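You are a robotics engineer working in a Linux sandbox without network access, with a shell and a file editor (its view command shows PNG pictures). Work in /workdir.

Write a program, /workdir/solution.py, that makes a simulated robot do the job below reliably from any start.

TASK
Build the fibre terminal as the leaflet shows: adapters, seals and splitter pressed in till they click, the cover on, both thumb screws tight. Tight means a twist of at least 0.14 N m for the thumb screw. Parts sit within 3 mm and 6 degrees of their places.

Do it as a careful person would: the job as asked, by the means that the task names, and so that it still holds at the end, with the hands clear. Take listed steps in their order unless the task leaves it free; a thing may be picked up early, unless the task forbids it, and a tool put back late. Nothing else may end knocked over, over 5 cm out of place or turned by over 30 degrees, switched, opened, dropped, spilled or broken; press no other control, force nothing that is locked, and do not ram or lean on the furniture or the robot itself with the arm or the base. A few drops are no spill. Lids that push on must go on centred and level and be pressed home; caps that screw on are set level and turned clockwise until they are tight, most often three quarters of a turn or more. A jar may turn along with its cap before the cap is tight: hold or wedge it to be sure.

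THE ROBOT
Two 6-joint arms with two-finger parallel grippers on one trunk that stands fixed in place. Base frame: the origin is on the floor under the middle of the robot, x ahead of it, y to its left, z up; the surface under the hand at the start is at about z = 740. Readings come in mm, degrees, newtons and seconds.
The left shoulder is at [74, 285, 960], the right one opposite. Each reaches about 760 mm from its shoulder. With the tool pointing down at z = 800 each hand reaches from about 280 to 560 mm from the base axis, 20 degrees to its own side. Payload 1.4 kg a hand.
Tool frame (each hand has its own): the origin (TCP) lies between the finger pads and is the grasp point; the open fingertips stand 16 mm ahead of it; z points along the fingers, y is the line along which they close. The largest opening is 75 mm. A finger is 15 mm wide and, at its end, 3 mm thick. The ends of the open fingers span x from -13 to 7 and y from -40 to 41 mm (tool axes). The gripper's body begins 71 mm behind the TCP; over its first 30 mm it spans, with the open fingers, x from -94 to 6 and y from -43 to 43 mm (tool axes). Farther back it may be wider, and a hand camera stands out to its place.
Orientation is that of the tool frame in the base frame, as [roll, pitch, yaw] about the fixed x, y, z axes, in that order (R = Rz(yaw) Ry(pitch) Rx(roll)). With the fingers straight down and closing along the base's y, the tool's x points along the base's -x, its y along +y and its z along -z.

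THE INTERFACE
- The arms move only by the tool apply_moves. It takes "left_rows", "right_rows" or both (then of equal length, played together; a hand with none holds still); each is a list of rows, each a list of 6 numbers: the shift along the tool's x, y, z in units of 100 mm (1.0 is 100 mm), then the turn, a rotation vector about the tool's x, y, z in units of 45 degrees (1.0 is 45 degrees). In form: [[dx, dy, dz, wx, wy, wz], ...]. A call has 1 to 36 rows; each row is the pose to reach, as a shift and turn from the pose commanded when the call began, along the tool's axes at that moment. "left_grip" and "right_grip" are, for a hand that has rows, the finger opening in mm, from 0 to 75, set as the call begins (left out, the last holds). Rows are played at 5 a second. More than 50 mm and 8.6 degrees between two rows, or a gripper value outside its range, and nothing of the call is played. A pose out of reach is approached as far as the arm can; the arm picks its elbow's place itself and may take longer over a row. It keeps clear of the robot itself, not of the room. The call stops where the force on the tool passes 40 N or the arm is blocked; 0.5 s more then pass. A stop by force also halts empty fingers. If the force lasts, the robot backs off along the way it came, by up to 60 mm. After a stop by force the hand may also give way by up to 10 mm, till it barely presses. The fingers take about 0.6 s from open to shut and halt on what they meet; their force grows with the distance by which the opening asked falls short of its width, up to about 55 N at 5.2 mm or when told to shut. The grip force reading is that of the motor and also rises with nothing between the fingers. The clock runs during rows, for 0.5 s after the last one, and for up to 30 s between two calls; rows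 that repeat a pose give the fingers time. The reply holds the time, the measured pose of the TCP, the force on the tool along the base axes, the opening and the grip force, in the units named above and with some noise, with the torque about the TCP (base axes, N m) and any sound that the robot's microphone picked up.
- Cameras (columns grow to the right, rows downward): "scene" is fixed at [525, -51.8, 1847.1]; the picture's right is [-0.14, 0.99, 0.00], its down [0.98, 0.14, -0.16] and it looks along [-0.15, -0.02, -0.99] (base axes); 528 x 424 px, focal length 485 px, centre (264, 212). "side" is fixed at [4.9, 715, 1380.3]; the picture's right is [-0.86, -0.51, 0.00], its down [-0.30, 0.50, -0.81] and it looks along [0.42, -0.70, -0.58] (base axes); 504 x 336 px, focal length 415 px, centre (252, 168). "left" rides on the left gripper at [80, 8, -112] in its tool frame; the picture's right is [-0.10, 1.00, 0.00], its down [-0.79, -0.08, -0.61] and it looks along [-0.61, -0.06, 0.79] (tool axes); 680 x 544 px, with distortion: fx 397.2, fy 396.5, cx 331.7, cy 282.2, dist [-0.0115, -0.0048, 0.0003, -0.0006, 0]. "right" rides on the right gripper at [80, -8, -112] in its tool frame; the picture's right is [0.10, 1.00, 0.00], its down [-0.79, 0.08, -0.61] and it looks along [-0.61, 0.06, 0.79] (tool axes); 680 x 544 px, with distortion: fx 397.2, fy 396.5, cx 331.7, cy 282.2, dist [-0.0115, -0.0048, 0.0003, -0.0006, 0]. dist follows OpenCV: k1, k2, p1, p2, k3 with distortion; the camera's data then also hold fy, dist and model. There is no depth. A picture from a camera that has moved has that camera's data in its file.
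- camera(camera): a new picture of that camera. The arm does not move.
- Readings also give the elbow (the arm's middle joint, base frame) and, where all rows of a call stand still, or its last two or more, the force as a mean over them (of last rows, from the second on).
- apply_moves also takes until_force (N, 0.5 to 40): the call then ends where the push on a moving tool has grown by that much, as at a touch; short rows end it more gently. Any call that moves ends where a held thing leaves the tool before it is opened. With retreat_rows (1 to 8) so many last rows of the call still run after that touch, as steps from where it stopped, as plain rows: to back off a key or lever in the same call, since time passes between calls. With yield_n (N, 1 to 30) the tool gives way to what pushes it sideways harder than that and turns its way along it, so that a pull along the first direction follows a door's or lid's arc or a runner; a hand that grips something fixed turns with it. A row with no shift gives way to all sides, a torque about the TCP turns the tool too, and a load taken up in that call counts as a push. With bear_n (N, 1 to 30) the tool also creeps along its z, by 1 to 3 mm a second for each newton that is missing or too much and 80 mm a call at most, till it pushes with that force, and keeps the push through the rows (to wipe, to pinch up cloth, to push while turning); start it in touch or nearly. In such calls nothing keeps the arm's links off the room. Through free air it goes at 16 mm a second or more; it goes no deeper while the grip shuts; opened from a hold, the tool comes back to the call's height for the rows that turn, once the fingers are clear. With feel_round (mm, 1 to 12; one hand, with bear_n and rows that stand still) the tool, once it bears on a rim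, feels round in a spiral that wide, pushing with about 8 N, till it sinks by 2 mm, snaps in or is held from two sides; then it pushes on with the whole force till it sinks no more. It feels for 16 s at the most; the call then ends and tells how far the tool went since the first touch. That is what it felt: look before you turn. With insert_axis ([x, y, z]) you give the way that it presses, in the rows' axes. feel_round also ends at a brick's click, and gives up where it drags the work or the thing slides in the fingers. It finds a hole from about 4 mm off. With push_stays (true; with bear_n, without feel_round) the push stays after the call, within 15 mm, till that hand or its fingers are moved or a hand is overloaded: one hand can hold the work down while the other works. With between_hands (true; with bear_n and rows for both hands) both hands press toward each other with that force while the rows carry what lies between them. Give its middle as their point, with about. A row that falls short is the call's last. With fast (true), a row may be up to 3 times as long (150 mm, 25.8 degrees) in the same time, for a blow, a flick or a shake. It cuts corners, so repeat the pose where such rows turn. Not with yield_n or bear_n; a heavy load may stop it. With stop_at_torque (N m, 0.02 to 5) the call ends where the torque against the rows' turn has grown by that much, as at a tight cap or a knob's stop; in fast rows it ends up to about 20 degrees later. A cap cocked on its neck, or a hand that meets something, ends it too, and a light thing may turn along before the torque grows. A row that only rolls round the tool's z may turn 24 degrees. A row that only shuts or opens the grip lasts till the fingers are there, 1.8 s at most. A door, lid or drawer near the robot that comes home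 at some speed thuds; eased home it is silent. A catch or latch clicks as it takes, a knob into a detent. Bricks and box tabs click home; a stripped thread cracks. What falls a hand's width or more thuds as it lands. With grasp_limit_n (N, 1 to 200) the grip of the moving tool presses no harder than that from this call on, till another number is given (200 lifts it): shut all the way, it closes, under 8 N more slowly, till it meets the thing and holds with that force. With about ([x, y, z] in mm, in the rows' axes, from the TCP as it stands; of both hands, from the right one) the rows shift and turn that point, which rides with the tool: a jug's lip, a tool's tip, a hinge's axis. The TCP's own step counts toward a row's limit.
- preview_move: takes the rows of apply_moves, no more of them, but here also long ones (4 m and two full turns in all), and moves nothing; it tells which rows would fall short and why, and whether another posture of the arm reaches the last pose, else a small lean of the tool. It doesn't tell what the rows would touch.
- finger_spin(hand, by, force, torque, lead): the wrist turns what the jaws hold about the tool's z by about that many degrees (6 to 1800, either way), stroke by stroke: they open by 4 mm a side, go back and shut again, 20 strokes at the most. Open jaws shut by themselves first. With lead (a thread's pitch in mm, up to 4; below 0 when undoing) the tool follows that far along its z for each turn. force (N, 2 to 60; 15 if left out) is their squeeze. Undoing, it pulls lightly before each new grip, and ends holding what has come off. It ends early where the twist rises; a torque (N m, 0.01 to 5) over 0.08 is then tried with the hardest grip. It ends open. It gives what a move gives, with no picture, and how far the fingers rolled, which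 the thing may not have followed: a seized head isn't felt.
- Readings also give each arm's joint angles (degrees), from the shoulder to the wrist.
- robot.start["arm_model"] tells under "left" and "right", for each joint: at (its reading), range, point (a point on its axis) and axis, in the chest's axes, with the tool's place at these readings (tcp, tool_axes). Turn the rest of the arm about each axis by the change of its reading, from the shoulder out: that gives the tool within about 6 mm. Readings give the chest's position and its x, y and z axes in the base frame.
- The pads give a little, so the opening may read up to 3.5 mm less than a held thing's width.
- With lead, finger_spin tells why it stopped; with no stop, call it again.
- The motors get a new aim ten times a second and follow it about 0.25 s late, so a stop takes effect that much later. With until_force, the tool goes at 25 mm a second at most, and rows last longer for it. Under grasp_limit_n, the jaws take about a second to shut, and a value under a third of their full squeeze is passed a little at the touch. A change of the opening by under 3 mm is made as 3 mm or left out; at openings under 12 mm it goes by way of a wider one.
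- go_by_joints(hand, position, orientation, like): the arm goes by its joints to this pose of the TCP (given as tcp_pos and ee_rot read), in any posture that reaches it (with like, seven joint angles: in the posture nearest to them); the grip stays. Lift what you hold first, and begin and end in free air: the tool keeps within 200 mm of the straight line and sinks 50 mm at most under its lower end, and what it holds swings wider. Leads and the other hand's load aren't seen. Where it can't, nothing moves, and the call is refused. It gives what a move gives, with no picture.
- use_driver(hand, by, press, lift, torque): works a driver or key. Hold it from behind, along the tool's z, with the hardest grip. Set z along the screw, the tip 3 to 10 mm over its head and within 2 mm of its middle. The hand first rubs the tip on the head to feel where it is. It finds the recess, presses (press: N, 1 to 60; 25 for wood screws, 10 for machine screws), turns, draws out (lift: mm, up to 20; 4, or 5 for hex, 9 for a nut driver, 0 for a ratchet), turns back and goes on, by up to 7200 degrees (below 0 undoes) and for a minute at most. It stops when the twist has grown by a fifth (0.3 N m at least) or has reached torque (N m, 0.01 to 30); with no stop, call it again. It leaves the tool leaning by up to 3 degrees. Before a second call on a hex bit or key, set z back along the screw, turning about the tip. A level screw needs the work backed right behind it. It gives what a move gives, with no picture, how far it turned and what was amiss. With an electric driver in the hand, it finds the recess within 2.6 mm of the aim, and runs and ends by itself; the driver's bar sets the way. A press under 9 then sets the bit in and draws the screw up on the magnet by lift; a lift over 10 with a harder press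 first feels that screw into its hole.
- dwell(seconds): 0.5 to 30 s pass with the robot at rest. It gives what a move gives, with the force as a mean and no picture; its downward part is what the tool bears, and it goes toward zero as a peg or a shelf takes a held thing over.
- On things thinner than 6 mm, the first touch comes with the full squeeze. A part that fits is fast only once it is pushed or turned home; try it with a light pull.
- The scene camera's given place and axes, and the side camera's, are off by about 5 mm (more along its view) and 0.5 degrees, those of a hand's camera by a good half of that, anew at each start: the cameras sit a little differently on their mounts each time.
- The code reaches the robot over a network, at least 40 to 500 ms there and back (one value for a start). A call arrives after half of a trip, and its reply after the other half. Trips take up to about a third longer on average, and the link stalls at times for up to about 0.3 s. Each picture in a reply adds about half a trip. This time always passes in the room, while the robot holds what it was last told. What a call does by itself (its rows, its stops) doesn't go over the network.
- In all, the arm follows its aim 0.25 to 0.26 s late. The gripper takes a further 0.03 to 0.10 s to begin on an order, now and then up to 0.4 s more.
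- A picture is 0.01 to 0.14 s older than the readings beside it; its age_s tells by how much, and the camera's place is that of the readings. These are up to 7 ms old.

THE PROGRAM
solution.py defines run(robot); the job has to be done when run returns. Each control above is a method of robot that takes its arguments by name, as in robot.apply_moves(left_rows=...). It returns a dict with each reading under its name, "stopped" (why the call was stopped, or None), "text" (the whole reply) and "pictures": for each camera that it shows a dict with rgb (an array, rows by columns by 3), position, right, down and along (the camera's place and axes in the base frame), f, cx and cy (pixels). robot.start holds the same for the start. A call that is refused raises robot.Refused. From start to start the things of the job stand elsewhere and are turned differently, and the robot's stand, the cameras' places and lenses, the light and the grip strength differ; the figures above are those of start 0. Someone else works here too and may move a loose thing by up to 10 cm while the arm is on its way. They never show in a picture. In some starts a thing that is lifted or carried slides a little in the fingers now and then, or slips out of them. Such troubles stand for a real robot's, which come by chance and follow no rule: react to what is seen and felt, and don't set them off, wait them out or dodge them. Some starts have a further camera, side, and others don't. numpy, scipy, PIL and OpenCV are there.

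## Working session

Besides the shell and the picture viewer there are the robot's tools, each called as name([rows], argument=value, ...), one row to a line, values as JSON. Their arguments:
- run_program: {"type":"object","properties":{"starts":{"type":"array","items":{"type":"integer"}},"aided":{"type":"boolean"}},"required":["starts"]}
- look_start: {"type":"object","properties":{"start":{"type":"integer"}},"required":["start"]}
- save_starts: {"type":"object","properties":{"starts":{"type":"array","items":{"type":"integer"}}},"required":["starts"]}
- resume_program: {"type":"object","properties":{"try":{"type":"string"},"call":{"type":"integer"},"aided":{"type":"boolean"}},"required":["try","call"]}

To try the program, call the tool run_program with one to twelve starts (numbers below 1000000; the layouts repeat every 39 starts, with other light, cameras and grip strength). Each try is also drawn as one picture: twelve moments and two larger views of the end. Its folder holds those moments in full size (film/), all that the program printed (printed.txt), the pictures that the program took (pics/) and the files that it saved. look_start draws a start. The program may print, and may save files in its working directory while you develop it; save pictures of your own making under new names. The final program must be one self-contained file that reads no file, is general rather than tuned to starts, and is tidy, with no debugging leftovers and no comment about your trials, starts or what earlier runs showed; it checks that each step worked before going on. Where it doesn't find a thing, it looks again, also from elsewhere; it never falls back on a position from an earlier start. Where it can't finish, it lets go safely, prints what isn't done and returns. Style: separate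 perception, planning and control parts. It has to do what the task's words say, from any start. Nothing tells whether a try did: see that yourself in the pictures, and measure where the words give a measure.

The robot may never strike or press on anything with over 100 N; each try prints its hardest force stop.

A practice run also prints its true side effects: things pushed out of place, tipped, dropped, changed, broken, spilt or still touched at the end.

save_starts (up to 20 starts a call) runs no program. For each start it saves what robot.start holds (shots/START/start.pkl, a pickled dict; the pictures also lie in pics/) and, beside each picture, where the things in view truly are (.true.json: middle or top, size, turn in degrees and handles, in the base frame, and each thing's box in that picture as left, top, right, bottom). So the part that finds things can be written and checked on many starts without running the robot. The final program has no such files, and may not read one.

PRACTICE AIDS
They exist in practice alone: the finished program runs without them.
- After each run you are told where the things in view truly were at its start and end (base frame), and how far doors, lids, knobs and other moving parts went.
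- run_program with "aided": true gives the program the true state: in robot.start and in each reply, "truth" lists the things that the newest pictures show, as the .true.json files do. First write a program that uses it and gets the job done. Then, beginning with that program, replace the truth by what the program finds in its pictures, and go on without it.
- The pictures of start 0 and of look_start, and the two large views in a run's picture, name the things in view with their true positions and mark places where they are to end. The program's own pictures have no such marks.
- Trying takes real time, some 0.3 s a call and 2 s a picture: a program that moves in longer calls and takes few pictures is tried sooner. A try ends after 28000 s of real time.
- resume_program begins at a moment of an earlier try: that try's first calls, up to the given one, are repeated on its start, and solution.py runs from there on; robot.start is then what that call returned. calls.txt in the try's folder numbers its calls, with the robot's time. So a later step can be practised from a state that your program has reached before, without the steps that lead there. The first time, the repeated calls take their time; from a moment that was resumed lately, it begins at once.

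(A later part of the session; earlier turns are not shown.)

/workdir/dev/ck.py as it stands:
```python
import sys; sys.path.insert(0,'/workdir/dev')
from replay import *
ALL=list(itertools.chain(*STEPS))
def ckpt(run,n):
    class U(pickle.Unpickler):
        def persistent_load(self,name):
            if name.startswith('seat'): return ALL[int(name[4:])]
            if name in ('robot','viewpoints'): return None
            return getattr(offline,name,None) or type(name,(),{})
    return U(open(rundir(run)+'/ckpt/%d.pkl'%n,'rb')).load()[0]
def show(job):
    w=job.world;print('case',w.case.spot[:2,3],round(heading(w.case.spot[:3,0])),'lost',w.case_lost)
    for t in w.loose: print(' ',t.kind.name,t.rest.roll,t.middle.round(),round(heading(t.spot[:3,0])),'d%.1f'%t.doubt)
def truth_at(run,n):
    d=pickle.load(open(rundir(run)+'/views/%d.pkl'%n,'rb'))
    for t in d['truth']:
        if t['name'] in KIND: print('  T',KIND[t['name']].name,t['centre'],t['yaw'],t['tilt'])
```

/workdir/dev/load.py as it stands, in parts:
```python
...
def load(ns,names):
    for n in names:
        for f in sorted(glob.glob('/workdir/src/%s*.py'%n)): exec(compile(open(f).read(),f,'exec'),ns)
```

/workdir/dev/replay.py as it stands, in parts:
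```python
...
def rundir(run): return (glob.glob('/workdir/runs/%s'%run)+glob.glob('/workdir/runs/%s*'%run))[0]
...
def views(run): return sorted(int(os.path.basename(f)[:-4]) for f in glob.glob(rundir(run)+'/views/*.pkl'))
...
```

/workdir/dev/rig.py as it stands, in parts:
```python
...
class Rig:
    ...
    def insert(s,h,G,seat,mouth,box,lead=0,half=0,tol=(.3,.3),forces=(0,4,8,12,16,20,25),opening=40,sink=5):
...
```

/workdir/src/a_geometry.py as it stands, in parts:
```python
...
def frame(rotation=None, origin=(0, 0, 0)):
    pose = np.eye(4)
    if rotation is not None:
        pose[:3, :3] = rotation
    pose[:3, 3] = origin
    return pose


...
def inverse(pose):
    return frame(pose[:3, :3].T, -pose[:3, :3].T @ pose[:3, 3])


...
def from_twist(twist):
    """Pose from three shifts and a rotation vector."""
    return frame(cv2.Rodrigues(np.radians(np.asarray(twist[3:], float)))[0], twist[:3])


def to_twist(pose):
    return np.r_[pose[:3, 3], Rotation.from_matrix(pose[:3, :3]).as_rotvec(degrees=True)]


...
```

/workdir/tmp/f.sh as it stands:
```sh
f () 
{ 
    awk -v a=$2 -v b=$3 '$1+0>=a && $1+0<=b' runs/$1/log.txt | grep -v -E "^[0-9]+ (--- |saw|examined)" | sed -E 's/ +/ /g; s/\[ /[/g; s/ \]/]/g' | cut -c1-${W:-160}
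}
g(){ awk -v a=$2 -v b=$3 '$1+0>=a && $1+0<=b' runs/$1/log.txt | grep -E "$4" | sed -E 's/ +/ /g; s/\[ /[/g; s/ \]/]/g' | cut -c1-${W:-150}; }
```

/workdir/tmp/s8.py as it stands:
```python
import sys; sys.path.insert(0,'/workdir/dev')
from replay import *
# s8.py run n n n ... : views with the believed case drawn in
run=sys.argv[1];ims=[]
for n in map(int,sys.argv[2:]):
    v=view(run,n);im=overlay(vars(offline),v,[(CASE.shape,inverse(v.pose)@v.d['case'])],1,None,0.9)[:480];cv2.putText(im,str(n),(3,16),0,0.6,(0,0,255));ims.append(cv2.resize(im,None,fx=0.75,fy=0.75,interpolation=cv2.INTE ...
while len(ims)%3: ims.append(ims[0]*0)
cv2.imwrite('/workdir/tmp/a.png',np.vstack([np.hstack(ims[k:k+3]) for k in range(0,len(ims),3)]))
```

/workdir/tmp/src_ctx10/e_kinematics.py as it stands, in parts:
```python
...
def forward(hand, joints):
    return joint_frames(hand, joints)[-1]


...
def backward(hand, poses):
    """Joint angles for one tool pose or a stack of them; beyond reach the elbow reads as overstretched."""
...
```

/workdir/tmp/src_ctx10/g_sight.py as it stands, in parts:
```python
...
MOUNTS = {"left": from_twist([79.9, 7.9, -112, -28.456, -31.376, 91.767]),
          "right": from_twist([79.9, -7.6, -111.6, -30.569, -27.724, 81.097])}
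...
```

View /workdir/tmp/a.png

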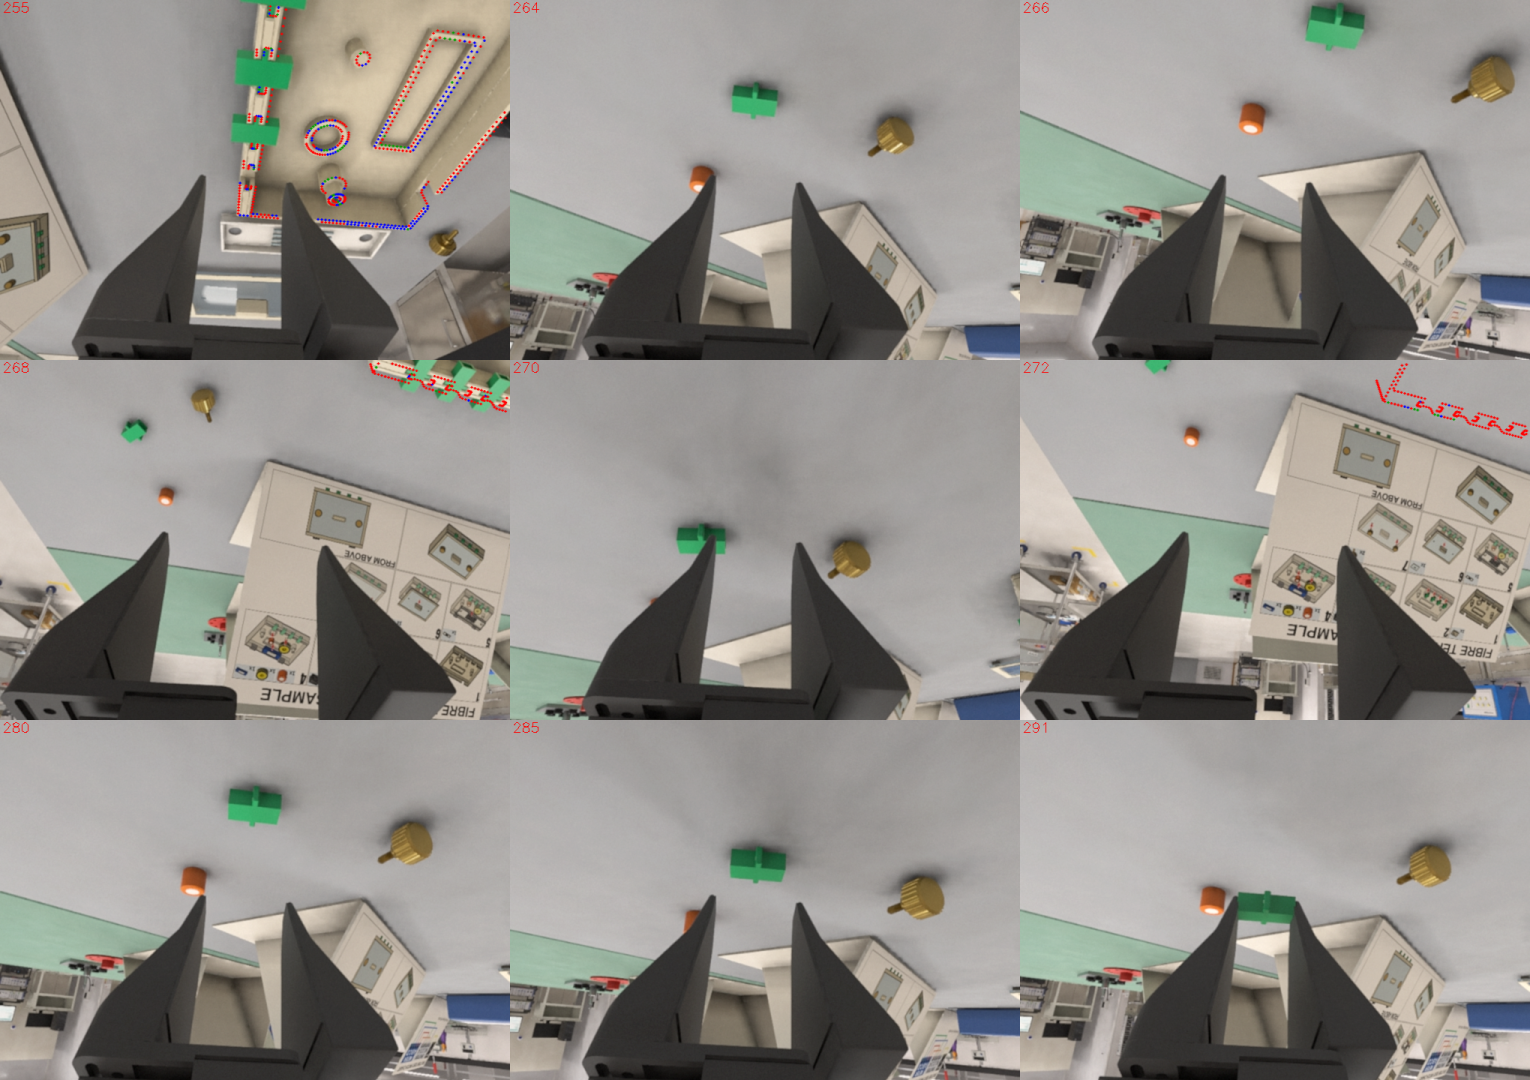

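```bash
cd /workdir && sed -n 254,281p runs/040_start34/calls.txt | cut -c1-100 | paste - - ; cat src/e_kinematics.py; python - <<'EOF'
import sys; sys.path.insert(0,'/workdir/dev')
from ck import *
for n in (255,264,266,268,270,272,274,280):
    d=pickle.load(open(rundir('040_start34')+'/views/%d.pkl'%n,'rb'));p=d['picture'];print(n,d['joints'].round(1),p.get('age_s'),np.round(p['position']),np.round(p['along'],2), (forward('right',d['joints'])@d['mount'])[:3,3].round())
EOF
```

```text
254 397.1 s apply_moves	255 397.2 s camera
256 402.8 s apply_moves	257 404.6 s apply_moves
258 405.8 s apply_moves	259 407.7 s apply_moves
260 409.8 s apply_moves	261 411.4 s apply_moves
262 412.8 s apply_moves	263 414.6 s apply_moves
264 414.7 s camera	265 417.6 s apply_moves
266 417.7 s camera	267 422.1 s apply_moves
268 422.2 s camera	269 425.7 s apply_moves
270 425.9 s camera	271 429.8 s apply_moves
272 429.9 s camera	273 435.4 s apply_moves
274 435.5 s camera	275 439.7 s apply_moves
276 439.8 s camera	277 446.5 s apply_moves
278 446.6 s camera	279 451.8 s apply_moves
280 451.9 s camera	281 454.2 s apply_moves
# =============================================================================
# Kinematics. Joint vectors hold the six moving joints, shoulder first.
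# =============================================================================

SIDES = {"left": -1, "right": 1}
JOINT_LOW = np.array([-148.0, -88, 18, -88, 2, -118])
JOINT_HIGH = np.array([173.0, 118, 150, 88, 178, 118])
JOINT_STIFFNESS = np.array([80.0, 80, 80, 10, 10, 10])  # N m a radian
UPPER_ARM, FOREARM, WRIST, TOOL = 264.0, (245.0, 60.0), 74.0, (44.0, 166.3)


def shoulder(hand):
    return np.array([60.0, -300.0 * SIDES[hand], 960.0])


def joint_frames(hand, joints):
    """The frame after each joint, and last the tool's."""
    side = SIDES[hand]
    links = (shift(*shoulder(hand)) @ turn(2, side * joints[0]),
             shift(20) @ turn(1, joints[1]),
             shift(z=UPPER_ARM) @ turn(1, joints[2] - 90),
             shift(FOREARM[0], 0, FOREARM[1]) @ turn(1, joints[3] - 90),
             shift(z=-WRIST) @ turn(0, side * (90 - joints[4])),
             turn(2, -side * joints[5]),
             shift(-TOOL[0], 0, -TOOL[1]) @ turn(1, 180))
    return list(itertools.accumulate(links, np.matmul))


def forward(hand, joints):
    return joint_frames(hand, joints)[-1]


def jacobian(hand, joints, point=(0, 0, 0)):
    """Shift of a point of the tool and turn of the tool, in base axes, per degree of each joint."""
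    *frames, tool = joint_frames(hand, joints)
    side = SIDES[hand]
    axes = np.array([sign * at[:3, axis] for at, axis, sign
                     in zip(frames, (2, 1, 1, 1, 0, 2), (side, 1, 1, 1, -side, -side))])
    levers = carry(tool, point) - np.array([at[:3, 3] for at in frames])
    return np.r_[np.radians(np.cross(axes, levers)).T, axes.T]


def backward(hand, poses):
    """Joint angles for one tool pose or a stack of them; beyond reach the elbow reads as overstretched."""
    side, axes = SIDES[hand], poses[..., :3, :3] * [-1, 1, -1]
    wrist = poses[..., :3, 3] + axes @ [TOOL[0], 0, TOOL[1]] - shoulder(hand)
    swing = np.arctan2(wrist[..., 1], wrist[..., 0])
    cos, sin = np.cos(swing)[..., None], np.sin(swing)[..., None]
    ahead, across = cos * axes[..., 0, :] + sin * axes[..., 1, :], cos * axes[..., 1, :] - sin * axes[..., 0, :]
    pitch = np.arctan2(ahead[..., 2], axes[..., 2, 2])
    lean, roll = -np.arcsin(np.clip(across[..., 2], -1, 1)), np.arctan2(across[..., 0], across[..., 1])
    out = np.hypot(wrist[..., 0], wrist[..., 1]) + WRIST * np.sin(pitch) - 20
    up, forearm = wrist[..., 2] + WRIST * np.cos(pitch), np.hypot(*FOREARM)
    stretch = (out ** 2 + up ** 2 - UPPER_ARM ** 2 - forearm ** 2) / (2 * UPPER_ARM * forearm)
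    bend = np.arccos(np.clip(stretch, -1, 1))
    lift = np.arctan2(out, up) - np.arctan2(forearm * np.sin(bend), UPPER_ARM + forearm * np.cos(bend))
    elbow = bend + np.arctan2(FOREARM[1], FOREARM[0]) - np.maximum(stretch - 1, 0)
    return np.degrees(np.stack([side * swing, lift, elbow, pitch + np.pi - lift - elbow,
                                np.pi / 2 - side * lean, -side * roll], -1))


def joint_room(joints):
    """Degrees left to the nearest joint limit."""
    return np.minimum(joints - JOINT_LOW, JOINT_HIGH - joints).min(-1)


def pointing_down(position, yaw=0.0, tilt=0.0):
    """Tool pose with the fingers down and the camera on the -x side, tilted away from it, then turned."""
    return planar(*position, yaw) @ turn(1, 180 - tilt)
255 [ 31.4  53.3  56.6  55.6  77.7 -60.8] 0.034 [ 510. -142.  931.] [-0.03  0.82 -0.57] [ 510. -140.  928.]
264 [-10.1  67.2  33.8  54.2  69.9 -52.6] 0.042 [ 559. -469.  901.] [ 0.65  0.66 -0.38] [ 558. -468.  897.]
266 [-12.7  63.8  45.8  41.2  60.8 -52.7] 0.037 [ 562. -481.  869.] [ 0.67  0.71 -0.22] [ 564. -478.  864.]
268 [ 6.1 23.4 76.9 49.  89.3 -3.1] 0.036 [ 394. -279. 1043.] [ 0.91  0.2  -0.37] [ 396. -277. 1041.]
270 [ -9.9  67.4  32.6  54.4  69.8 -52.7] 0.027 [ 561. -470.  907.] [ 0.66  0.66 -0.36] [ 561. -466.  900.]
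272 [ 5.8 24.  77.8 50.6 89.  -3. ] 0.03 [ 389. -281. 1039.] [ 0.88  0.2  -0.42] [ 389. -279. 1036.]
274 [ 24.   18.5  91.5  72.  106.7 -60.5] 0.017 [ 380. -292. 1091.] [ 0.07  0.37 -0.93] [ 380. -293. 1089.]
280 [-12.9  58.9  56.1  35.4  59.6 -52.7] 0.03 [ 553. -476.  863.] [ 0.66  0.72 -0.2 ] [ 552. -475.  860.]
```

```bash
cd /workdir && cat > tmp/d5.py <<'EOF'
import sys; sys.path.insert(0,'/workdir/dev')
from replay import *
out=[]
for run in sorted(glob.glob('/workdir/runs/03[789]*')+glob.glob('/workdir/runs/04*')):
    run=os.path.basename(run);R={}
    for n in views(run):
        d=pickle.load(open(rundir(run)+'/views/%d.pkl'%n,'rb'));p=d['picture']
        P=frame(np.column_stack([p['right'],p['down'],p['along']]),p['position'])
        R.setdefault(d['hand'],[]).append((n,d['joints'],P,p.get('age_s')))
    for h,L in R.items():
        M=np.array([to_twist(inverse(MOUNTS[h])@inverse(forward(h,j))@P) for n,j,P,a in L]);m=MOUNTS[h]@from_twist(np.median(M,0))
        for n,j,P,a in L:
            out.append((run,n,h,j,backward(h,P@inverse(m))-j,a))
pickle.dump(out,open('tmp/d5.pkl','wb'))
D=np.array([o[4] for o in out]);J=np.array([o[3] for o in out]);print(len(D),np.percentile(np.abs(D),[50,90,99],axis=0))
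for o in out:
    if np.abs(o[4][1:4]).max()>0.35: print(o[0],o[1],o[2],o[3].round(),o[4],o[5])
for lo,hi in ((18,30),(30,35),(35,40),(40,45),(45,50),(50,60),(60,150)):
    m=(J[:,2]>=lo)&(J[:,2]<hi);print(lo,hi,m.sum(),(np.abs(D[m][:,1:4]).max(1)>0.35).sum())
EOF
python tmp/d5.py | tail -60; cat tmp/sum3.txt
```

```text
040_start36 234 right [ 45.  48.  56.  73.  90. -29.] [ 0.13 -0.37  0.65 -0.31 -0.08 -0.03] 0.109
040_start36 238 right [-12.  51.  51.  76.  90. -68.] [-0.25 -0.26  0.52 -0.26 -0.04 -0.03] 0.138
040_start36 246 right [ 56.  42.  51.  67.  78. -31.] [ 0.16 -0.3   0.41 -0.27 -0.09  0.05] 0.132
040_start36 266 right [-29.  21.  85.  72.  91.  70.] [-0.52  0.3  -0.39  0.3  -0.02 -0.3 ] 0.106
040_start36 272 right [35. 40. 76. 72. 72. 63.] [ 0.02 -0.13  0.41  0.02 -0.06 -0.19] 0.118
040_start36 274 right [ 11.  39.  78.  71. 107. -59.] [-0.27 -0.38  0.6  -0.39 -0.02 -0.07] 0.111
040_start36 276 right [ 26.  49.  39.  72.  78. -32.] [ 0.14 -0.45  0.79 -0.34 -0.06  0.02] 0.123
040_start36 313 right [-12.  51.  51.  76.  90. -68.] [ 0.07 -0.28  0.52 -0.24 -0.08 -0.04] 0.133
040_start36 315 right [  2.  40.  75.  72. 108. -59.] [ 0.05 -0.34  0.55 -0.4   0.03 -0.16] 0.111
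040_start36 319 right [ 38.  42.  52.  67. 102.  37.] [ 0.05 -0.22  0.35 -0.2  -0.1  -0.04] 0.124
040_start36 321 right [ 56.  43.  49.  68.  78. -32.] [ 0.21 -0.59  1.04 -0.53  0.02  0.15] 0.131
040_start36 351 right [ 28.  49.  39.  73. 101.  37.] [ 0.06 -0.44  0.77 -0.29 -0.07 -0.02] 0.113
040_start36 353 right [-22.  52.  50.  77.  90.  72.] [-0.25  0.31 -0.37  0.36 -0.01 -0.17] 0.133
040_start36 355 right [ 58.  43.  48.  69. 101.  38.] [ 0.16 -0.36  0.43 -0.25  0.03  0.01] 0.112
040_start36 384 right [-12.  51.  50.  77.  90. -68.] [ 0.05 -0.24  0.51 -0.19 -0.07  0.02] 0.135
040_start36 386 right [  2.  40.  75.  72. 108. -59.] [ 0.05 -0.26  0.41 -0.25 -0.01 -0.1 ] 0.115
040_start36 390 right [ 38.  42.  53.  67. 101.  37.] [ 0.04 -0.35  0.63 -0.33 -0.08 -0.04] 0.112
040_start36 392 right [ 56.  44.  49.  69.  78. -31.] [ 0.18 -0.57  0.95 -0.43 -0.02  0.04] 0.107
040_start36 422 right [ 28.  50.  39.  73. 101.  37.] [ 0.03 -0.26  0.44 -0.1  -0.07 -0.04] 0.132
040_start36 424 right [-22.  51.  50.  77.  91.  72.] [-0.33  0.32 -0.46  0.52 -0.1  -0.15] 0.119
040_start36 426 right [ 58.  43.  49.  68. 101.  37.] [ 0.17 -0.32  0.52 -0.24  0.03  0.13] 0.122
040_start36 455 right [-12.  51.  51.  76.  90. -68.] [ 0.03 -0.3   0.51 -0.26 -0.04 -0.06] 0.125
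040_start36 457 right [  2.  40.  75.  72. 108. -59.] [ 0.18 -0.24  0.57 -0.45  0.06 -0.07] 0.122
040_start36 463 right [ 56.  43.  49.  69.  78. -32.] [ 0.22 -0.47  0.74 -0.37 -0.07  0.17] 0.122
040_start36 495 right [-22.  51.  50.  77.  90.  72.] [-0.41  0.32 -0.38  0.42 -0.02 -0.2 ] 0.127
040_start36 497 right [ 58.  43.  49.  69. 101.  37.] [ 0.1  -0.38  0.69 -0.43  0.07  0.06] 0.125
040_start36 499 right [47. 43. 70. 75. 72. 64.] [-0.23 -0.2   0.48 -0.1  -0.09 -0.09] 0.114
040_start36 526 right [-12.  51.  51.  76.  90. -68.] [ 0.07 -0.27  0.52 -0.27  0.01 -0.03] 0.136
040_start36 528 right [  2.  41.  75.  72. 108. -59.] [ 0.05 -0.41  0.57 -0.31 -0.05 -0.12] 0.107
040_start36 532 right [ 38.  42.  52.  68. 101.  37.] [ 0.04 -0.38  0.69 -0.4  -0.05 -0.04] 0.123
040_start36 534 right [ 56.  43.  50.  68.  78. -32.] [ 0.23 -0.59  0.95 -0.47 -0.02  0.13] 0.124
040_start36 564 right [ 28.  50.  38.  74. 101.  37.] [-0.18 -0.33  0.53 -0.23 -0.07 -0.06] 0.136
040_start36 568 right [ 58.  44.  48.  69. 101.  37.] [ 0.15 -0.36  0.54 -0.33  0.02  0.11] 0.108
040_start36 597 right [-12.  51.  50.  77.  90. -68.] [ 0.05 -0.2   0.36 -0.01 -0.   -0.14] 0.107
040_start36 599 right [  2.  40.  75.  72. 108. -59.] [ 0.09 -0.32  0.6  -0.43  0.02 -0.13] 0.135
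040_start36 603 right [ 38.  42.  53.  67. 102.  37.] [ 0.21 -0.37  0.56 -0.21  0.01  0.06] 0.108
040_start36 605 right [ 56.  43.  50.  68.  78. -31.] [ 0.22 -0.55  0.91 -0.43 -0.04  0.16] 0.108
040_start36 635 right [ 28.  49.  39.  73. 101.  37.] [ 0.03 -0.27  0.48 -0.17 -0.13 -0.08] 0.116
040_start36 637 right [-22.  52.  50.  77.  90.  72.] [-0.36  0.38 -0.49  0.46 -0.04 -0.17] 0.117
040_start36 639 right [ 58.  44.  49.  69. 101.  38.] [ 0.12 -0.29  0.37 -0.21 -0.02  0.03] 0.122
040_start36 641 right [47. 43. 70. 74. 72. 64.] [-0.27 -0.19  0.43 -0.08 -0.05 -0.08] 0.107
040_start36 670 right [  2.  41.  75.  73. 108. -59.] [ 0.04 -0.33  0.55 -0.42  0.01 -0.12] 0.126
040_start36 674 right [ 38.  42.  53.  67. 101.  37.] [ 0.24 -0.21  0.4  -0.2   0.01  0.  ] 0.129
040_start36 676 right [ 56.  44.  49.  69.  78. -32.] [ 0.15 -0.62  1.   -0.44 -0.09  0.12] 0.107
040_start36 706 right [ 28.  50.  39.  73. 101.  37.] [ 0.03 -0.17  0.63 -0.25  0.09 -0.05] 0.116
040_start36 708 right [-22.  51.  51.  77.  91.  72.] [-0.41  0.54 -1.01  0.71 -0.13 -0.25] 0.123
040_start36 710 right [ 58.  43.  49.  69. 101.  37.] [ 0.12 -0.39  0.54 -0.32 -0.05 -0.01] 0.122
040_start36 712 right [47. 43. 70. 75. 72. 64.] [-0.24 -0.25  0.5  -0.1  -0.11 -0.14] 0.134
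040_start36 739 right [-11.  51.  51.  76.  90. -68.] [ 0.05 -0.27  0.5  -0.19  0.04 -0.1 ] 0.135
040_start36 741 right [  2.  41.  75.  73. 108. -59.] [ 0.06 -0.18  0.42 -0.34  0.02 -0.08] 0.119
040_start36 747 right [ 56.  43.  49.  69.  78. -31.] [ 0.2  -0.53  0.85 -0.41  0.02  0.16] 0.109
040_start36 769 right [-17.  31.  71.  76.  90.  71.] [-0.05  0.19 -0.32  0.35  0.02 -0.2 ] 0.112
040_start36 779 right [-22.  52.  50.  77.  90.  72.] [-0.45  0.4  -0.61  0.49 -0.06 -0.24] 0.119
18 30 5 5
30 35 19 15
35 40 85 55
40 45 119 78
45 50 235 137
50 60 534 263
60 150 3653 1040
```

```bash
cd /workdir && cat > tmp/d6.py <<'EOF'
import sys; sys.path.insert(0,'/workdir/dev')
from replay import *
out=pickle.load(open('tmp/d5.pkl','rb'))
for run in sorted({o[0] for o in out}):
    L=[o for o in out if o[0]==run];D=np.abs(np.array([o[4] for o in L]))[:,1:4].max(1)
    T={int(l.split()[0]):float(l.split()[1]) for l in open(rundir(run)+'/calls.txt') if l.split()[0].isdigit()}
    print(run,len(L),'pct',np.percentile(D,[25,50,75,90,99]),'age %.2f'%np.mean([o[5] for o in L]),'dt %.2f'%np.mean([T[o[1]]-T[o[1]-1] for o in L]))
for o in out:
    if np.abs(o[4][1:4]).max()>2.2: print(o[0],o[1],o[2],o[3].round(),o[4],o[5])
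EOF
python tmp/d6.py | head -70
```

```text
037_start10 187 pct [0.11 0.18 0.3  0.5  1.01] age 0.04 dt 0.15
037_start11 95 pct [0.15 0.22 0.35 0.71 0.99] age 0.09 dt 0.10
037_start2 86 pct [0.14 0.22 0.36 0.69 1.25] age 0.04 dt 0.17
037_start4 181 pct [0.1  0.16 0.27 0.38 1.03] age 0.11 dt 0.20
037_start7 194 pct [0.11 0.18 0.34 0.48 0.82] age 0.04 dt 0.12
037_start8 204 pct [0.12 0.31 0.73 0.99 2.48] age 0.03 dt 0.12
038_start13 161 pct [0.31 0.45 0.65 0.85 1.24] age 0.08 dt 0.05
038_start15 202 pct [0.25 0.39 0.66 0.89 1.76] age 0.04 dt 0.41
038_start16 200 pct [0.2  0.31 0.4  0.52 0.79] age 0.03 dt 0.22
038_start17 164 pct [0.13 0.22 0.34 0.54 0.91] age 0.04 dt 0.39
038_start20 186 pct [0.1  0.19 0.4  0.68 0.96] age 0.04 dt 0.08
038_start21 195 pct [0.11 0.27 0.48 0.63 0.93] age 0.09 dt 0.15
039_start22 154 pct [0.21 0.38 0.54 0.95 1.58] age 0.04 dt 0.11
039_start23 207 pct [0.16 0.26 0.49 0.83 1.57] age 0.04 dt 0.30
039_start24 197 pct [0.19 0.32 0.47 0.69 1.58] age 0.03 dt 0.41
039_start26 206 pct [0.14 0.23 0.32 0.51 0.85] age 0.04 dt 0.23
039_start27 378 pct [0.14 0.26 0.49 0.89 1.84] age 0.04 dt 0.16
039_start28 182 pct [0.15 0.27 0.4  0.56 1.19] age 0.04 dt 0.21
040_start29 190 pct [0.15 0.23 0.39 0.55 1.11] age 0.12 dt 0.49
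040_start31 194 pct [0.12 0.2  0.4  0.87 1.75] age 0.12 dt 0.17
040_start32 192 pct [0.12 0.19 0.29 0.43 0.76] age 0.03 dt 0.16
040_start34 199 pct [0.13 0.26 0.39 0.5  0.88] age 0.03 dt 0.14
040_start35 195 pct [0.09 0.21 0.61 0.89 1.94] age 0.03 dt 0.09
040_start36 301 pct [0.15 0.26 0.45 0.57 0.95] age 0.12 dt 0.13
037_start8 471 right [14. 72. 33. 40. 95.  6.] [-0.15  1.26 -2.49  1.27 -0.09  0.04] 0.032
037_start8 480 right [14. 73. 32. 42. 94.  6.] [ 0.16  1.11 -2.2   1.16 -0.08  0.07] 0.021
037_start8 693 right [  8.  69.  36.  56. 104.  34.] [ 0.19  1.57 -3.13  1.75 -0.    0.12] 0.025
037_start8 701 right [  8.  69.  36.  56. 104.  34.] [ 0.18  1.22 -2.5   1.41 -0.    0.11] 0.018
038_start15 678 right [ 21.  72.  35.  66.  67. 110.] [ 0.56 -0.99  2.24 -1.5  -0.04  0.08] 0.04
040_start31 119 left [ 16.  68.  27.  86.  88. -99.] [ 0.07  1.27 -2.21  1.2  -0.06 -0.09] 0.138
040_start35 123 right [ 31.  69.  33.  65. 122.  63.] [ 0.05  1.26 -2.64  1.12 -0.06 -0.1 ] 0.024
```

```bash
cd /workdir && python - <<'EOF'
import sys; sys.path.insert(0,'/workdir/dev')
from replay import *
np.set_printoptions(precision=4)
run='038_start13'
for n in views(run)[30:60]:
    d=pickle.load(open(rundir(run)+'/views/%d.pkl'%n,'rb'));p=d['picture'];h=d['hand']
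    P=frame(np.column_stack([p['right'],p['down'],p['along']]),p['position'])
    if n==views(run)[30]: print({k:v for k,v in p.items() if k!='png'})
    print(n,h,d['joints'].round(),to_twist(inverse(MOUNTS[h])@inverse(forward(h,d['joints']))@P).round(2))
EOF
cat tmp/sum3.txt; cat tmp/o0.txt tmp/o1.txt | cut -c1-30
```

```text
{'position': array([ 382.5, -130.5,  910.5]), 'right': array([-0.9956, -0.0902, -0.0247]), 'down': array([-0.0838,  0.7419,  0.6652]), 'along': array([-0.0417,  0.6644, -0.7462]), 'f': 397.2, 'cx': 331.7, 'cy': 282.2, 'fy': 396.5, 'dist': array([-0.0115, -0.0048,  0.0003, -0.0006,  0.    ]), 'model': 'radial', 'age_s': 0.095}
85 right [ 42.  42.  87.  47.  88. -47.] [ 1.93 -0.02  0.76 -0.07  0.04 -0.12]
101 right [ 47.  50.  68.  69.  98. -42.] [ 1.5  -0.87 -0.72  0.01 -0.09  0.1 ]
103 right [-19.  56.  61.  60.  90.  52.] [-2.46  0.11 -0.36  0.04  0.05  0.15]
108 right [-19.  58.  65.  56.  90.  51.] [-2.32  0.39  0.01  0.04 -0.13  0.17]
114 right [-19.  56.  61.  62.  90.  51.] [-1.25 -0.86 -1.41  0.1   0.12 -0.05]
116 right [ 35.  28. 102.  40.  78. -54.] [ 1.71  0.18  0.44 -0.12  0.07 -0.05]
120 right [ 35.  32. 105.  34.  78. -54.] [ 1.78 -0.93 -0.49 -0.07 -0.15  0.02]
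144 right [ 40.  36.  90.  52.  90. -50.] [ 1.45 -0.47 -0.65 -0.09 -0.13  0.06]
146 right [ 30.  24. 118.  37.  90.   0.] [ 0.11 -1.43 -1.2  -0.09 -0.06  0.21]
149 right [ 30.  27. 121.  30.  90.  -1.] [ 0.02 -1.13 -0.95 -0.14 -0.1   0.14]
156 right [ 29.  22. 120.  36.  90.  -1.] [ 0.3  -1.32 -1.46 -0.05 -0.06  0.23]
158 right [ 29.  24. 108.  38.  77. -59.] [ 1.35  0.08 -0.68 -0.01 -0.06 -0.05]
162 right [ 29.  28. 111.  31.  77. -59.] [ 1.74  0.29  0.45 -0.06  0.   -0.06]
186 right [ 35.  31.  99.  49.  90. -54.] [ 1.43 -0.59 -0.9  -0.02 -0.11  0.1 ]
188 right [  9.  36.  96.  37.  82. -41.] [ 0.59 -1.16 -1.38 -0.07 -0.05  0.09]
193 right [  9.  39.  98.  33.  82. -41.] [ 1.52 -0.1  -0.6   0.    0.14 -0.05]
200 right [  9.  36.  96.  37.  82. -42.] [ 1.56  0.11 -0.62 -0.02  0.01 -0.06]
202 right [ 18.  18. 117.  34.  65. -69.] [ 1.66  0.25  0.47 -0.08  0.03 -0.11]
206 right [ 19.  24. 119.  27.  65. -69.] [ 1.77  0.14  0.23  0.    0.   -0.09]
224 right [ 26.  23. 110.  40.  80. -63.] [ 1.7   0.12 -0.41 -0.04 -0.02 -0.01]
226 right [-13.  22. 124.  35. 130.  94.] [-1.51  0.24  1.45  0.09 -0.23  0.07]
229 right [-13.  27. 125.  30. 130.  95.] [-2.09 -0.47 -0.13  0.06  0.05 -0.11]
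234 right [-13.  22. 123.  36. 130.  94.] [-1.58  0.53  1.49  0.07 -0.21  0.06]
236 right [-54.  37. 109.  47.  63.  62.] [-1.72  2.14 -0.29  0.1  -0.03  0.26]
241 right [-55.  38. 109.  47.  63.  62.] [-1.69  1.59 -0.34  0.08 -0.08  0.19]
243 right [-32.  29. 108.  41.  90.  -2.] [-0.83 -0.85 -0.96 -0.11  0.09 -0.06]
248 right [-32.  33. 110.  36.  90.  -3.] [-1.88 -1.53 -1.16  0.   -0.01  0.24]
254 right [-32.  29. 109.  41.  90.  -2.] [-0.91 -0.73 -1.09  0.08  0.07 -0.04]
256 right [ 15.  46.  71.  56.  71. -73.] [ 1.7   0.69  0.73 -0.06  0.11  0.01]
260 right [ 15.  49.  75.  50.  71. -73.] [ 1.32  0.13  0.88 -0.03  0.08 -0.02]
0 0 ok n 17 t 89 sea:L35f(4.6)
1 0 ok n 17 t 83 sea:R40f(3.0)
```

```bash
cd /workdir && ps aux | grep t3.py | head -3; cat tmp/o0.txt tmp/o1.txt | cut -c1-30; . tmp/f.sh; W=170; g 040_start31 100 135 "HOP|gripped|down|REPLY|examined|held|TROUBLE|case v"; echo; g 040_start31 760 900 "HOP|gripped|down|REPLY|examined|TROUBLE|saw screw"; echo; g 040_start34 800 1000 "HOP|gripped|down|REPLY|examined|TROUBLE|saw screw"
```

```text
agent    12561  0.0  0.0   4320  2640 ?        S    00:47   0:00 grep t3.py
0 0 ok n 17 t 89 sea:L35f(4.6)
1 0 ok n 17 t 83 sea:R40f(3.0)
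101 examined seal 90 at=[355.09 63. 749.02] yaw=138.6 q=0.97 moved=[0.11 -0.72 0.18]
104 gripped seal width=21.1 due=21.8 off=[0.04 0.5 0.61 0.04 0.21 0.13]
106 held seal v106 q=0.99 unmoved=0.99 off=[-1.16 0.01 0.58 -0.02 -0.47 -0.] seen=[-1.3 0.06 0.13 -0.05 -3.94 0.01]
106 case v106 quality=0.93 n=68 doubt=2.05 off=[-1.7 0.76 2.24 -0.19 0.24 -0.09]
108 held seal v108 q=0.85 unmoved=0.9 off=[-1.16 0.01 0.58 -0.02 -0.47 -0.] seen=[-0.83 0. 0.62 0. 2.66 -0.]
108 case v108 quality=0.63 n=560 doubt=1.85 off=[1.11 -0.34 0.37 -0.18 0.1 -0.21]
110 down seal off=[-1.19 -0.06 0.1 0.04 0.09 -0.27]
113 case v113 quality=0.64 n=501 doubt=0.92 off=[0.13 -1.35 -0.33 -0.19 0.04 -0.19]
113 examined seal 0 at=[348.71 103.58 749.06] yaw=0.01 q=0.97 moved=[-1.29 3.58 0.86]
113 HOP cover left cost=3.7 at=[534.12 140.04 752.49] rolls=[0 0] tilt=0.0 askew=False goal=None to=[490. 200.]
117 case v117 quality=0.88 n=133 doubt=1.76 off=[0.32 0.49 -2.86 0.44 0.19 -0.]
119 case v119 quality=0.79 n=75 doubt=1.61 off=[1.15 1.25 2.34 -0.2 -0.24 -0.39]
119 examined cover 0 at=[609.3 176.34 753.03] yaw=62.45 q=0.92 moved=[-0.02 -0.11 0.19]
119 HOP cover left cost=5.59 at=[609.3 176.34 753.04] rolls=[0 0] tilt=24.0 askew=False goal=None to=[540. 190.]
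120 TROUBLE the left arm stopped short: out of reach
123 HOP cover left cost=5.59 at=[609.3 176.34 753.04] rolls=[0 0] tilt=24.0 askew=False goal=None to=[540. 190.]
129 case v129 quality=0.87 n=99 doubt=4.48 off=[-3.57 4.32 3.2 -1.1 0.33 -1.83]
129 examined cover 0 at=[609.17 176.86 752.84] yaw=62.47 q=0.86 moved=[-0.14 0.52 -0.2]
133 case v133 quality=0.78 n=84 doubt=1.73 off=[-3.55 4.77 2.08 -1.2 -0.23 -2.24]
133 examined cover 0 at=[609.19 177.24 752.96] yaw=62.52 q=0.84 moved=[0.02 0.39 0.12]

760 HOP screw left cost=0.42 at=[278.86 -102.72 751.1] rolls=[90 0] tilt=35.0 askew=False goal=0 to=[419.97 47.87]
764 examined screw 90 at=[278.62 -101.52 752.03] yaw=29.91 q=0.85 moved=[-0.25 1.19 0.93]
764 HOP screw right cost=0.1 at=[278.62 -101.52 752.03] rolls=[90 0] tilt=45.0 askew=False goal=0 to=[419.56 47.53]
768 examined screw 90 at=[279.02 -103.05 751.17] yaw=27.45 q=0.88 moved=[0.4 -1.53 -0.85]
770 examined screw 90 at=[278.77 -102.95 751.1] yaw=-149.84 q=0.74 moved=[-0.25 0.11 -0.08]
771 HOP screw left cost=0.74 at=[278.77 -102.95 751.1] rolls=[90 0] tilt=40.0 askew=False goal=0 to=[419.56 47.53]
775 examined screw 90 at=[278.75 -101.72 751.6] yaw=30.02 q=0.87 moved=[-0.02 1.23 0.5]
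775 HOP screw right cost=0.13 at=[278.75 -101.72 751.6] rolls=[90 0] tilt=35.0 askew=False goal=0 to=[419.38 47.56]
779 examined screw 90 at=[278.77 -102.82 751.27] yaw=29.96 q=0.92 moved=[0.02 -1.1 -0.33]
783 examined screw 90 at=[278. -103.08 750.88] yaw=29.54 q=0.88 moved=[-0.77 -0.26 -0.39]
787 gripped screw width=20.5 due=21.5 off=[-0.55 -0.35 -0.8 -0.09 0.11 0.1]

802 HOP screw right cost=0.0 at=[585.83 -291.58 750.81] rolls=[90 0] tilt=40.0 askew=False goal=0 to=[435.64 -132.26]
806 examined screw 90 at=[583.65 -289.42 750.01] yaw=-64.34 q=0.95 moved=[-2.18 2.16 -0.8]
811 examined screw 90 at=[583.76 -289.19 750.94] yaw=114.02 q=0.92 moved=[0.1 0.23 0.93]
812 HOP screw left cost=0.42 at=[292.27 86.95 751.16] rolls=[64 0] tilt=19.0 askew=False goal=1 to=[434.22 3.73]
816 examined screw 90 at=[293.72 84.13 751.97] yaw=-178.54 q=0.93 moved=[1.45 -2.83 0.81]
816 HOP screw left cost=0.66 at=[293.72 84.13 751.97] rolls=[90 0] tilt=35.0 askew=False goal=1 to=[435.87 4.06]
818 examined screw 90 at=[293.56 82.99 751.62] yaw=-179.21 q=0.94 moved=[-0.16 -1.14 -0.35]
822 examined screw 90 at=[293.68 83.78 751.3] yaw=-176.4 q=0.9 moved=[0.11 0.79 -0.32]
825 gripped screw width=20.4 due=21.5 off=[-0.51 0.72 0.18 0.08 0.05 -0.01]
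871 HOP screw right cost=3.29 at=[583.76 -289.19 750.94] rolls=[90 90] tilt=12.0 askew=False goal=None to=[480. -250.]
875 examined screw 90 at=[585.43 -290.42 751.48] yaw=-67.08 q=0.92 moved=[1.67 -1.23 0.55]
875 HOP screw right cost=0.0 at=[585.43 -290.42 751.48] rolls=[90 0] tilt=40.0 askew=False goal=0 to=[435.85 -131.13]
877 examined screw 90 at=[585.21 -289.08 751.84] yaw=-66.23 q=0.92 moved=[-0.22 1.34 0.35]
882 examined screw 90 at=[583.6 -289.57 750.29] yaw=113.8 q=0.88 moved=[-1.61 -0.49 -1.55]
883 HOP screw right cost=3.75 at=[583.6 -289.57 750.29] rolls=[90 90] tilt=24.0 askew=False goal=None to=[480. -250.]
885 examined screw 90 at=[583.57 -290.12 750.65] yaw=-66.95 q=0.95 moved=[-0.02 -0.55 0.36]
885 HOP screw right cost=0.1 at=[583.57 -290.12 750.65] rolls=[90 0] tilt=45.0 askew=False goal=0 to=[435.85 -131.13]
887 examined screw 90 at=[583.41 -289.44 750.26] yaw=-67.74 q=0.93 moved=[-0.17 0.68 -0.39]
889 examined screw 90 at=[583.53 -289.1 749.6] yaw=114.48 q=0.93 moved=[0.13 0.34 -0.66]
890 HOP screw right cost=4.08 at=[583.53 -289.1 749.6] rolls=[90 90] tilt=12.0 askew=False goal=None to=[480. -250.]
892 examined screw 90 at=[585.62 -289.75 751.08] yaw=-66.78 q=0.93 moved=[2.09 -0.64 1.48]
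892 HOP screw right cost=0.1 at=[585.62 -289.75 751.08] rolls=[90 0] tilt=35.0 askew=False goal=0 to=[435.85 -131.13]
894 examined screw 90 at=[579.69 -289.43 748.95] yaw=-66.79 q=0.92 moved=[-5.92 0.32 -2.13]
899 examined screw 90 at=[583.63 -288.79 750.32] yaw=-66.75 q=0.93 moved=[3.94 0.64 1.38]
902 gripped screw width=20.4 due=21.5 off=[0.6 0.33 -0.2 0.02 0.09 0.1]
```

```bash
cd /workdir && . tmp/f.sh; W=170; g 040_start32 240 285 "HOP|gripped|down|REPLY|examined|held|TROUBLE"; echo; g 040_start34 38 75 "HOP|gripped|down|REPLY|examined|TROUBLE|case v|held"; for a in "29 85 92" "35 120 130" "35 580 590"; do set -- $a; g 040_start$1 $2 $3 "HOP|case|examined"; done
```

```text
246 REPLY heard=snap stopped=None
250 HOP seal right cost=4.41 at=[470.15 -43.09 747.52] rolls=[90 0] tilt=35.0 askew=False goal=None to=[390. -120.]
252 examined seal 90 at=[468.59 -43.79 747.8] yaw=-17.58 q=0.98 moved=[-1.56 -0.69 0.28]
255 examined seal 90 at=[469.12 -42.94 748.13] yaw=-17.47 q=0.95 moved=[0.53 0.85 0.33]
257 gripped seal width=21.4 due=21.8 off=[-0.88 -0.68 -0.75 -0.05 -0.03 -0.03]
259 held seal v259 q=0.9 unmoved=0.85 off=[-1.12 -0.12 0.15 -0.82 1.89 1.22] seen=[-0.87 -0.26 -0.16 -1.34 2.19 1.96]
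261 held seal v261 q=0.86 unmoved=0.79 off=[-1.12 -0.12 0.15 -0.82 1.89 1.22] seen=[-2.41 -0.04 1.76 -1.29 0.1 1.86]
263 down seal off=[1.37 1.85 6.83 0.27 -0.17 0.11]
263 TROUBLE something lies where the seal is to go
267 held seal v267 q=0.87 unmoved=0.79 off=[-1.12 -0.12 0.15 -0.82 1.89 1.22] seen=[-2.55 -0.06 1.94 -1.26 0.17 1.89]
269 down seal off=[-0.04 0.87 1.23 -0.1 0.26 -0.29]
272 examined seal 0 at=[319.49 -106.28 748.94] yaw=11.89 q=0.94 moved=[-0.51 3.72 0.74]
272 HOP seal right cost=0.0 at=[319.49 -106.28 748.94] rolls=[0 0] tilt=0.0 askew=False goal=1 to=[383.15 -321.07]
274 examined seal 0 at=[319.83 -106.13 749.06] yaw=12.15 q=0.9 moved=[0.35 0.15 0.12]
276 examined seal 0 at=[319.96 -106.54 749.12] yaw=12.51 q=0.9 moved=[0.13 -0.42 0.05]
278 gripped seal width=12.1 due=13.3 off=[-0.28 0.35 -0.99 -0.18 -0.09 0.05]
280 held seal v280 q=0.96 unmoved=0.92 off=[-0.33 -0.01 -0.39 -0.33 -0.78 -0.06] seen=[-1.45 0.1 0.58 -0.57 -3.43 -0.03]
282 held seal v282 q=0.96 unmoved=0.95 off=[-0.33 -0.01 -0.39 -0.33 -0.78 -0.06] seen=[-0.98 0.05 -0.04 -0.5 -3.42 -0.]

41 case v41 quality=0.8 n=392 doubt=1.66 off=[-1.87 0.22 1.49 0.3 0.27 -0.23]
43 case v43 quality=0.86 n=197 doubt=1.67 off=[1.25 0.73 -0.29 -0.3 0.05 0.22]
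43 HOP case right cost=1.56 at=[490.39 -73.57 760.] rolls=[0 0] tilt=12.0 askew=False goal=0 to=[440. -60.]
45 case v45 quality=0.86 n=695 doubt=1.3 off=[-0.06 -1.23 -0.91 0.18 0.31 -0.19]
47 case v47 quality=0.86 n=713 doubt=1.4 off=[0.23 0.37 1.52 0.16 0.06 -0.01]
49 case v49 quality=0.26 n=461 doubt=1.1 off=[2.48 -6.94 1.38 -0.24 0.41 0.09]
49 TROUBLE the case is not where it was
54 case v54 quality=0.8 n=258 doubt=4.51 off=[-1.57 0.74 -1.1 0.42 0.54 0.23]
54 HOP case right cost=1.64 at=[489.41 -73.77 760.] rolls=[0 0] tilt=24.0 askew=False goal=0 to=[440. -60.]
56 case v56 quality=0.87 n=699 doubt=1.65 off=[0.71 -0.4 -0.38 0.12 0.13 -0.32]
58 case v58 quality=0.86 n=725 doubt=1.52 off=[0.85 0.4 1.11 -0.04 0. -0.11]
60 case v60 quality=0.77 n=454 doubt=1.3 off=[-1. 1.08 -1.58 0.16 -0.13 0.01]
65 case v65 quality=0.73 n=469 doubt=0.68 off=[0.36 1.3 0.63 0.2 -0.36 -0.12]
70 gripped case width=2.7 due=3 off=[1.2 1.03 2.51 0.17 -0.18 0.16]
72 held case v72 q=0.68 unmoved=0.68 off=[1.69 0.19 2.1 -0.28 -0.08 0.24] seen=[1.65 0.22 2.16 -0.35 -0.12 0.28]
74 held case v74 q=0.64 unmoved=0.64 off=[1.69 0.19 2.1 -0.28 -0.08 0.24] seen=[1.66 0.14 2.35 -0.26 -0.01 0.23]
85 case v85 quality=0.82 n=553 doubt=1.25 off=[1.22 2.54 -0.12 0.08 0.04 -0.37]
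89 case v89 quality=0.75 n=472 doubt=0.71 off=[-0.6 -2.65 0.5 0.14 0.1 0.29]
89 case re-placed
92 gripped case width=2.8 due=3 off=[-0.04 -0.25 -0.46 -0.08 -0.02 -0.14]
123 case v123 quality=0.73 n=467 doubt=1.45 off=[-3.81 0.21 -5.13 -0.02 0.85 -0.24]
126 case v126 quality=0.66 n=436 doubt=0.96 off=[4.41 0.54 4.34 -0.36 -0.65 0.13]
126 case re-placed
580 case v580 quality=0.69 n=799 doubt=2.65 off=[-1.12 -0.32 1.49 0.02 0.25 0.18]
585 case v585 quality=0.68 n=810 doubt=0.92 off=[-2.05 1.89 0.2 -0.08 0.14 -0.2]
585 case re-placed
585 examined deck 0 at=[460.17 -100.11 749.11] yaw=-14.8 q=0.85 moved=[0.17 -0.11 0.11]
585 HOP deck right cost=0.04 at=[460.17 -100.11 749.11] rolls=[0 0] tilt=0.0 askew=False goal=0 to=[437.06 -259.67]
589 case v589 quality=0.83 n=581 doubt=1.4 off=[1.64 -2.18 0.09 -0.09 -0.2 0.12]
589 examined deck 0 at=[461.47 -99.46 749.01] yaw=-14.91 q=0.95 moved=[1.29 0.65 -0.09]
```

```bash
cd /workdir && python tmp/s8.py 040_start32 259 261 267 && cp tmp/a.png tmp/a1.png && python tmp/s8.py 040_start34 47 49 54 && python -c "
import cv2,numpy as np
cv2.imwrite('tmp/a.png',np.vstack([cv2.imread('tmp/a1.png'),cv2.imread('tmp/a.png')]))"; python - <<'EOF'
import sys; sys.path.insert(0,'/workdir/dev')
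from ck import *
for r,ns in (('040_start32',(255,261,267)),('040_start34',(47,49,54))):
  for n in ns:
    d=pickle.load(open(rundir(r)+'/views/%d.pkl'%n,'rb'));T=d['pose']@inverse(d['mount']);print(n,d['joints'].round(),T[:3,3].round(),T[:3,2].round(2),'cam',d['pose'][:3,3].round(),d['picture']['age_s'])
show(ckpt('040_start32',250))
EOF
```

```text
255 [ 25.  43.  97.  15.  61. -37.] [466. -51. 779.] [ 0.17  0.55 -0.82] cam [ 435. -177.  825.] 0.026
261 [ 46.  53.  80.  66. 116. -51.] [ 388. -113.  811.] [ 0.16 -0.55 -0.82] cam [ 397. -111.  948.] 0.027
267 [ 54.  48.  92.  64. 113. -42.] [ 318. -104.  809.] [ 0.16 -0.56 -0.82] cam [ 327. -102.  946.] 0.032
47 [ 45.  11.  96.  62. 108.  76.] [329. -71. 952.] [ 0.28 -0.19 -0.94] cam [ 232.  -12. 1027.] 0.025
49 [34. 61. 47. 56. 97. 42.] [503.  -9. 811.] [ 0.2  -0.04 -0.98] cam [402.   4. 902.] 0.044
54 [-4. 25. 99. 69. 89. -4.] [ 330. -312.  895.] [-0.34  0.01 -0.94] cam [ 292. -317. 1026.] 0.035
case [ 424.17 -239.4 ] -165 lost False
  screw 90 [ 435. -111.  752.] 159 d2.2
  holder 0 [379. -39. 742.] 90 d2.8
  seal 90 [ 424. -367.  748.] 55 d2.5
  cover 0 [573. 348. 753.] 173 d6.7
  deck 0 [390. 224. 750.] 78 d4.6
  seal 90 [470. -43. 748.] -17 d2.7
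  spool 0 [ 512. -417.  750.] 0 d3.2
  splitter 0 [ 597. -257.  748.] 30 d4.3
  screw 64 [558.  98. 751.] -119 d4.9
  capsule 0 [ 469. -350.  749.] 0 d2.4
```

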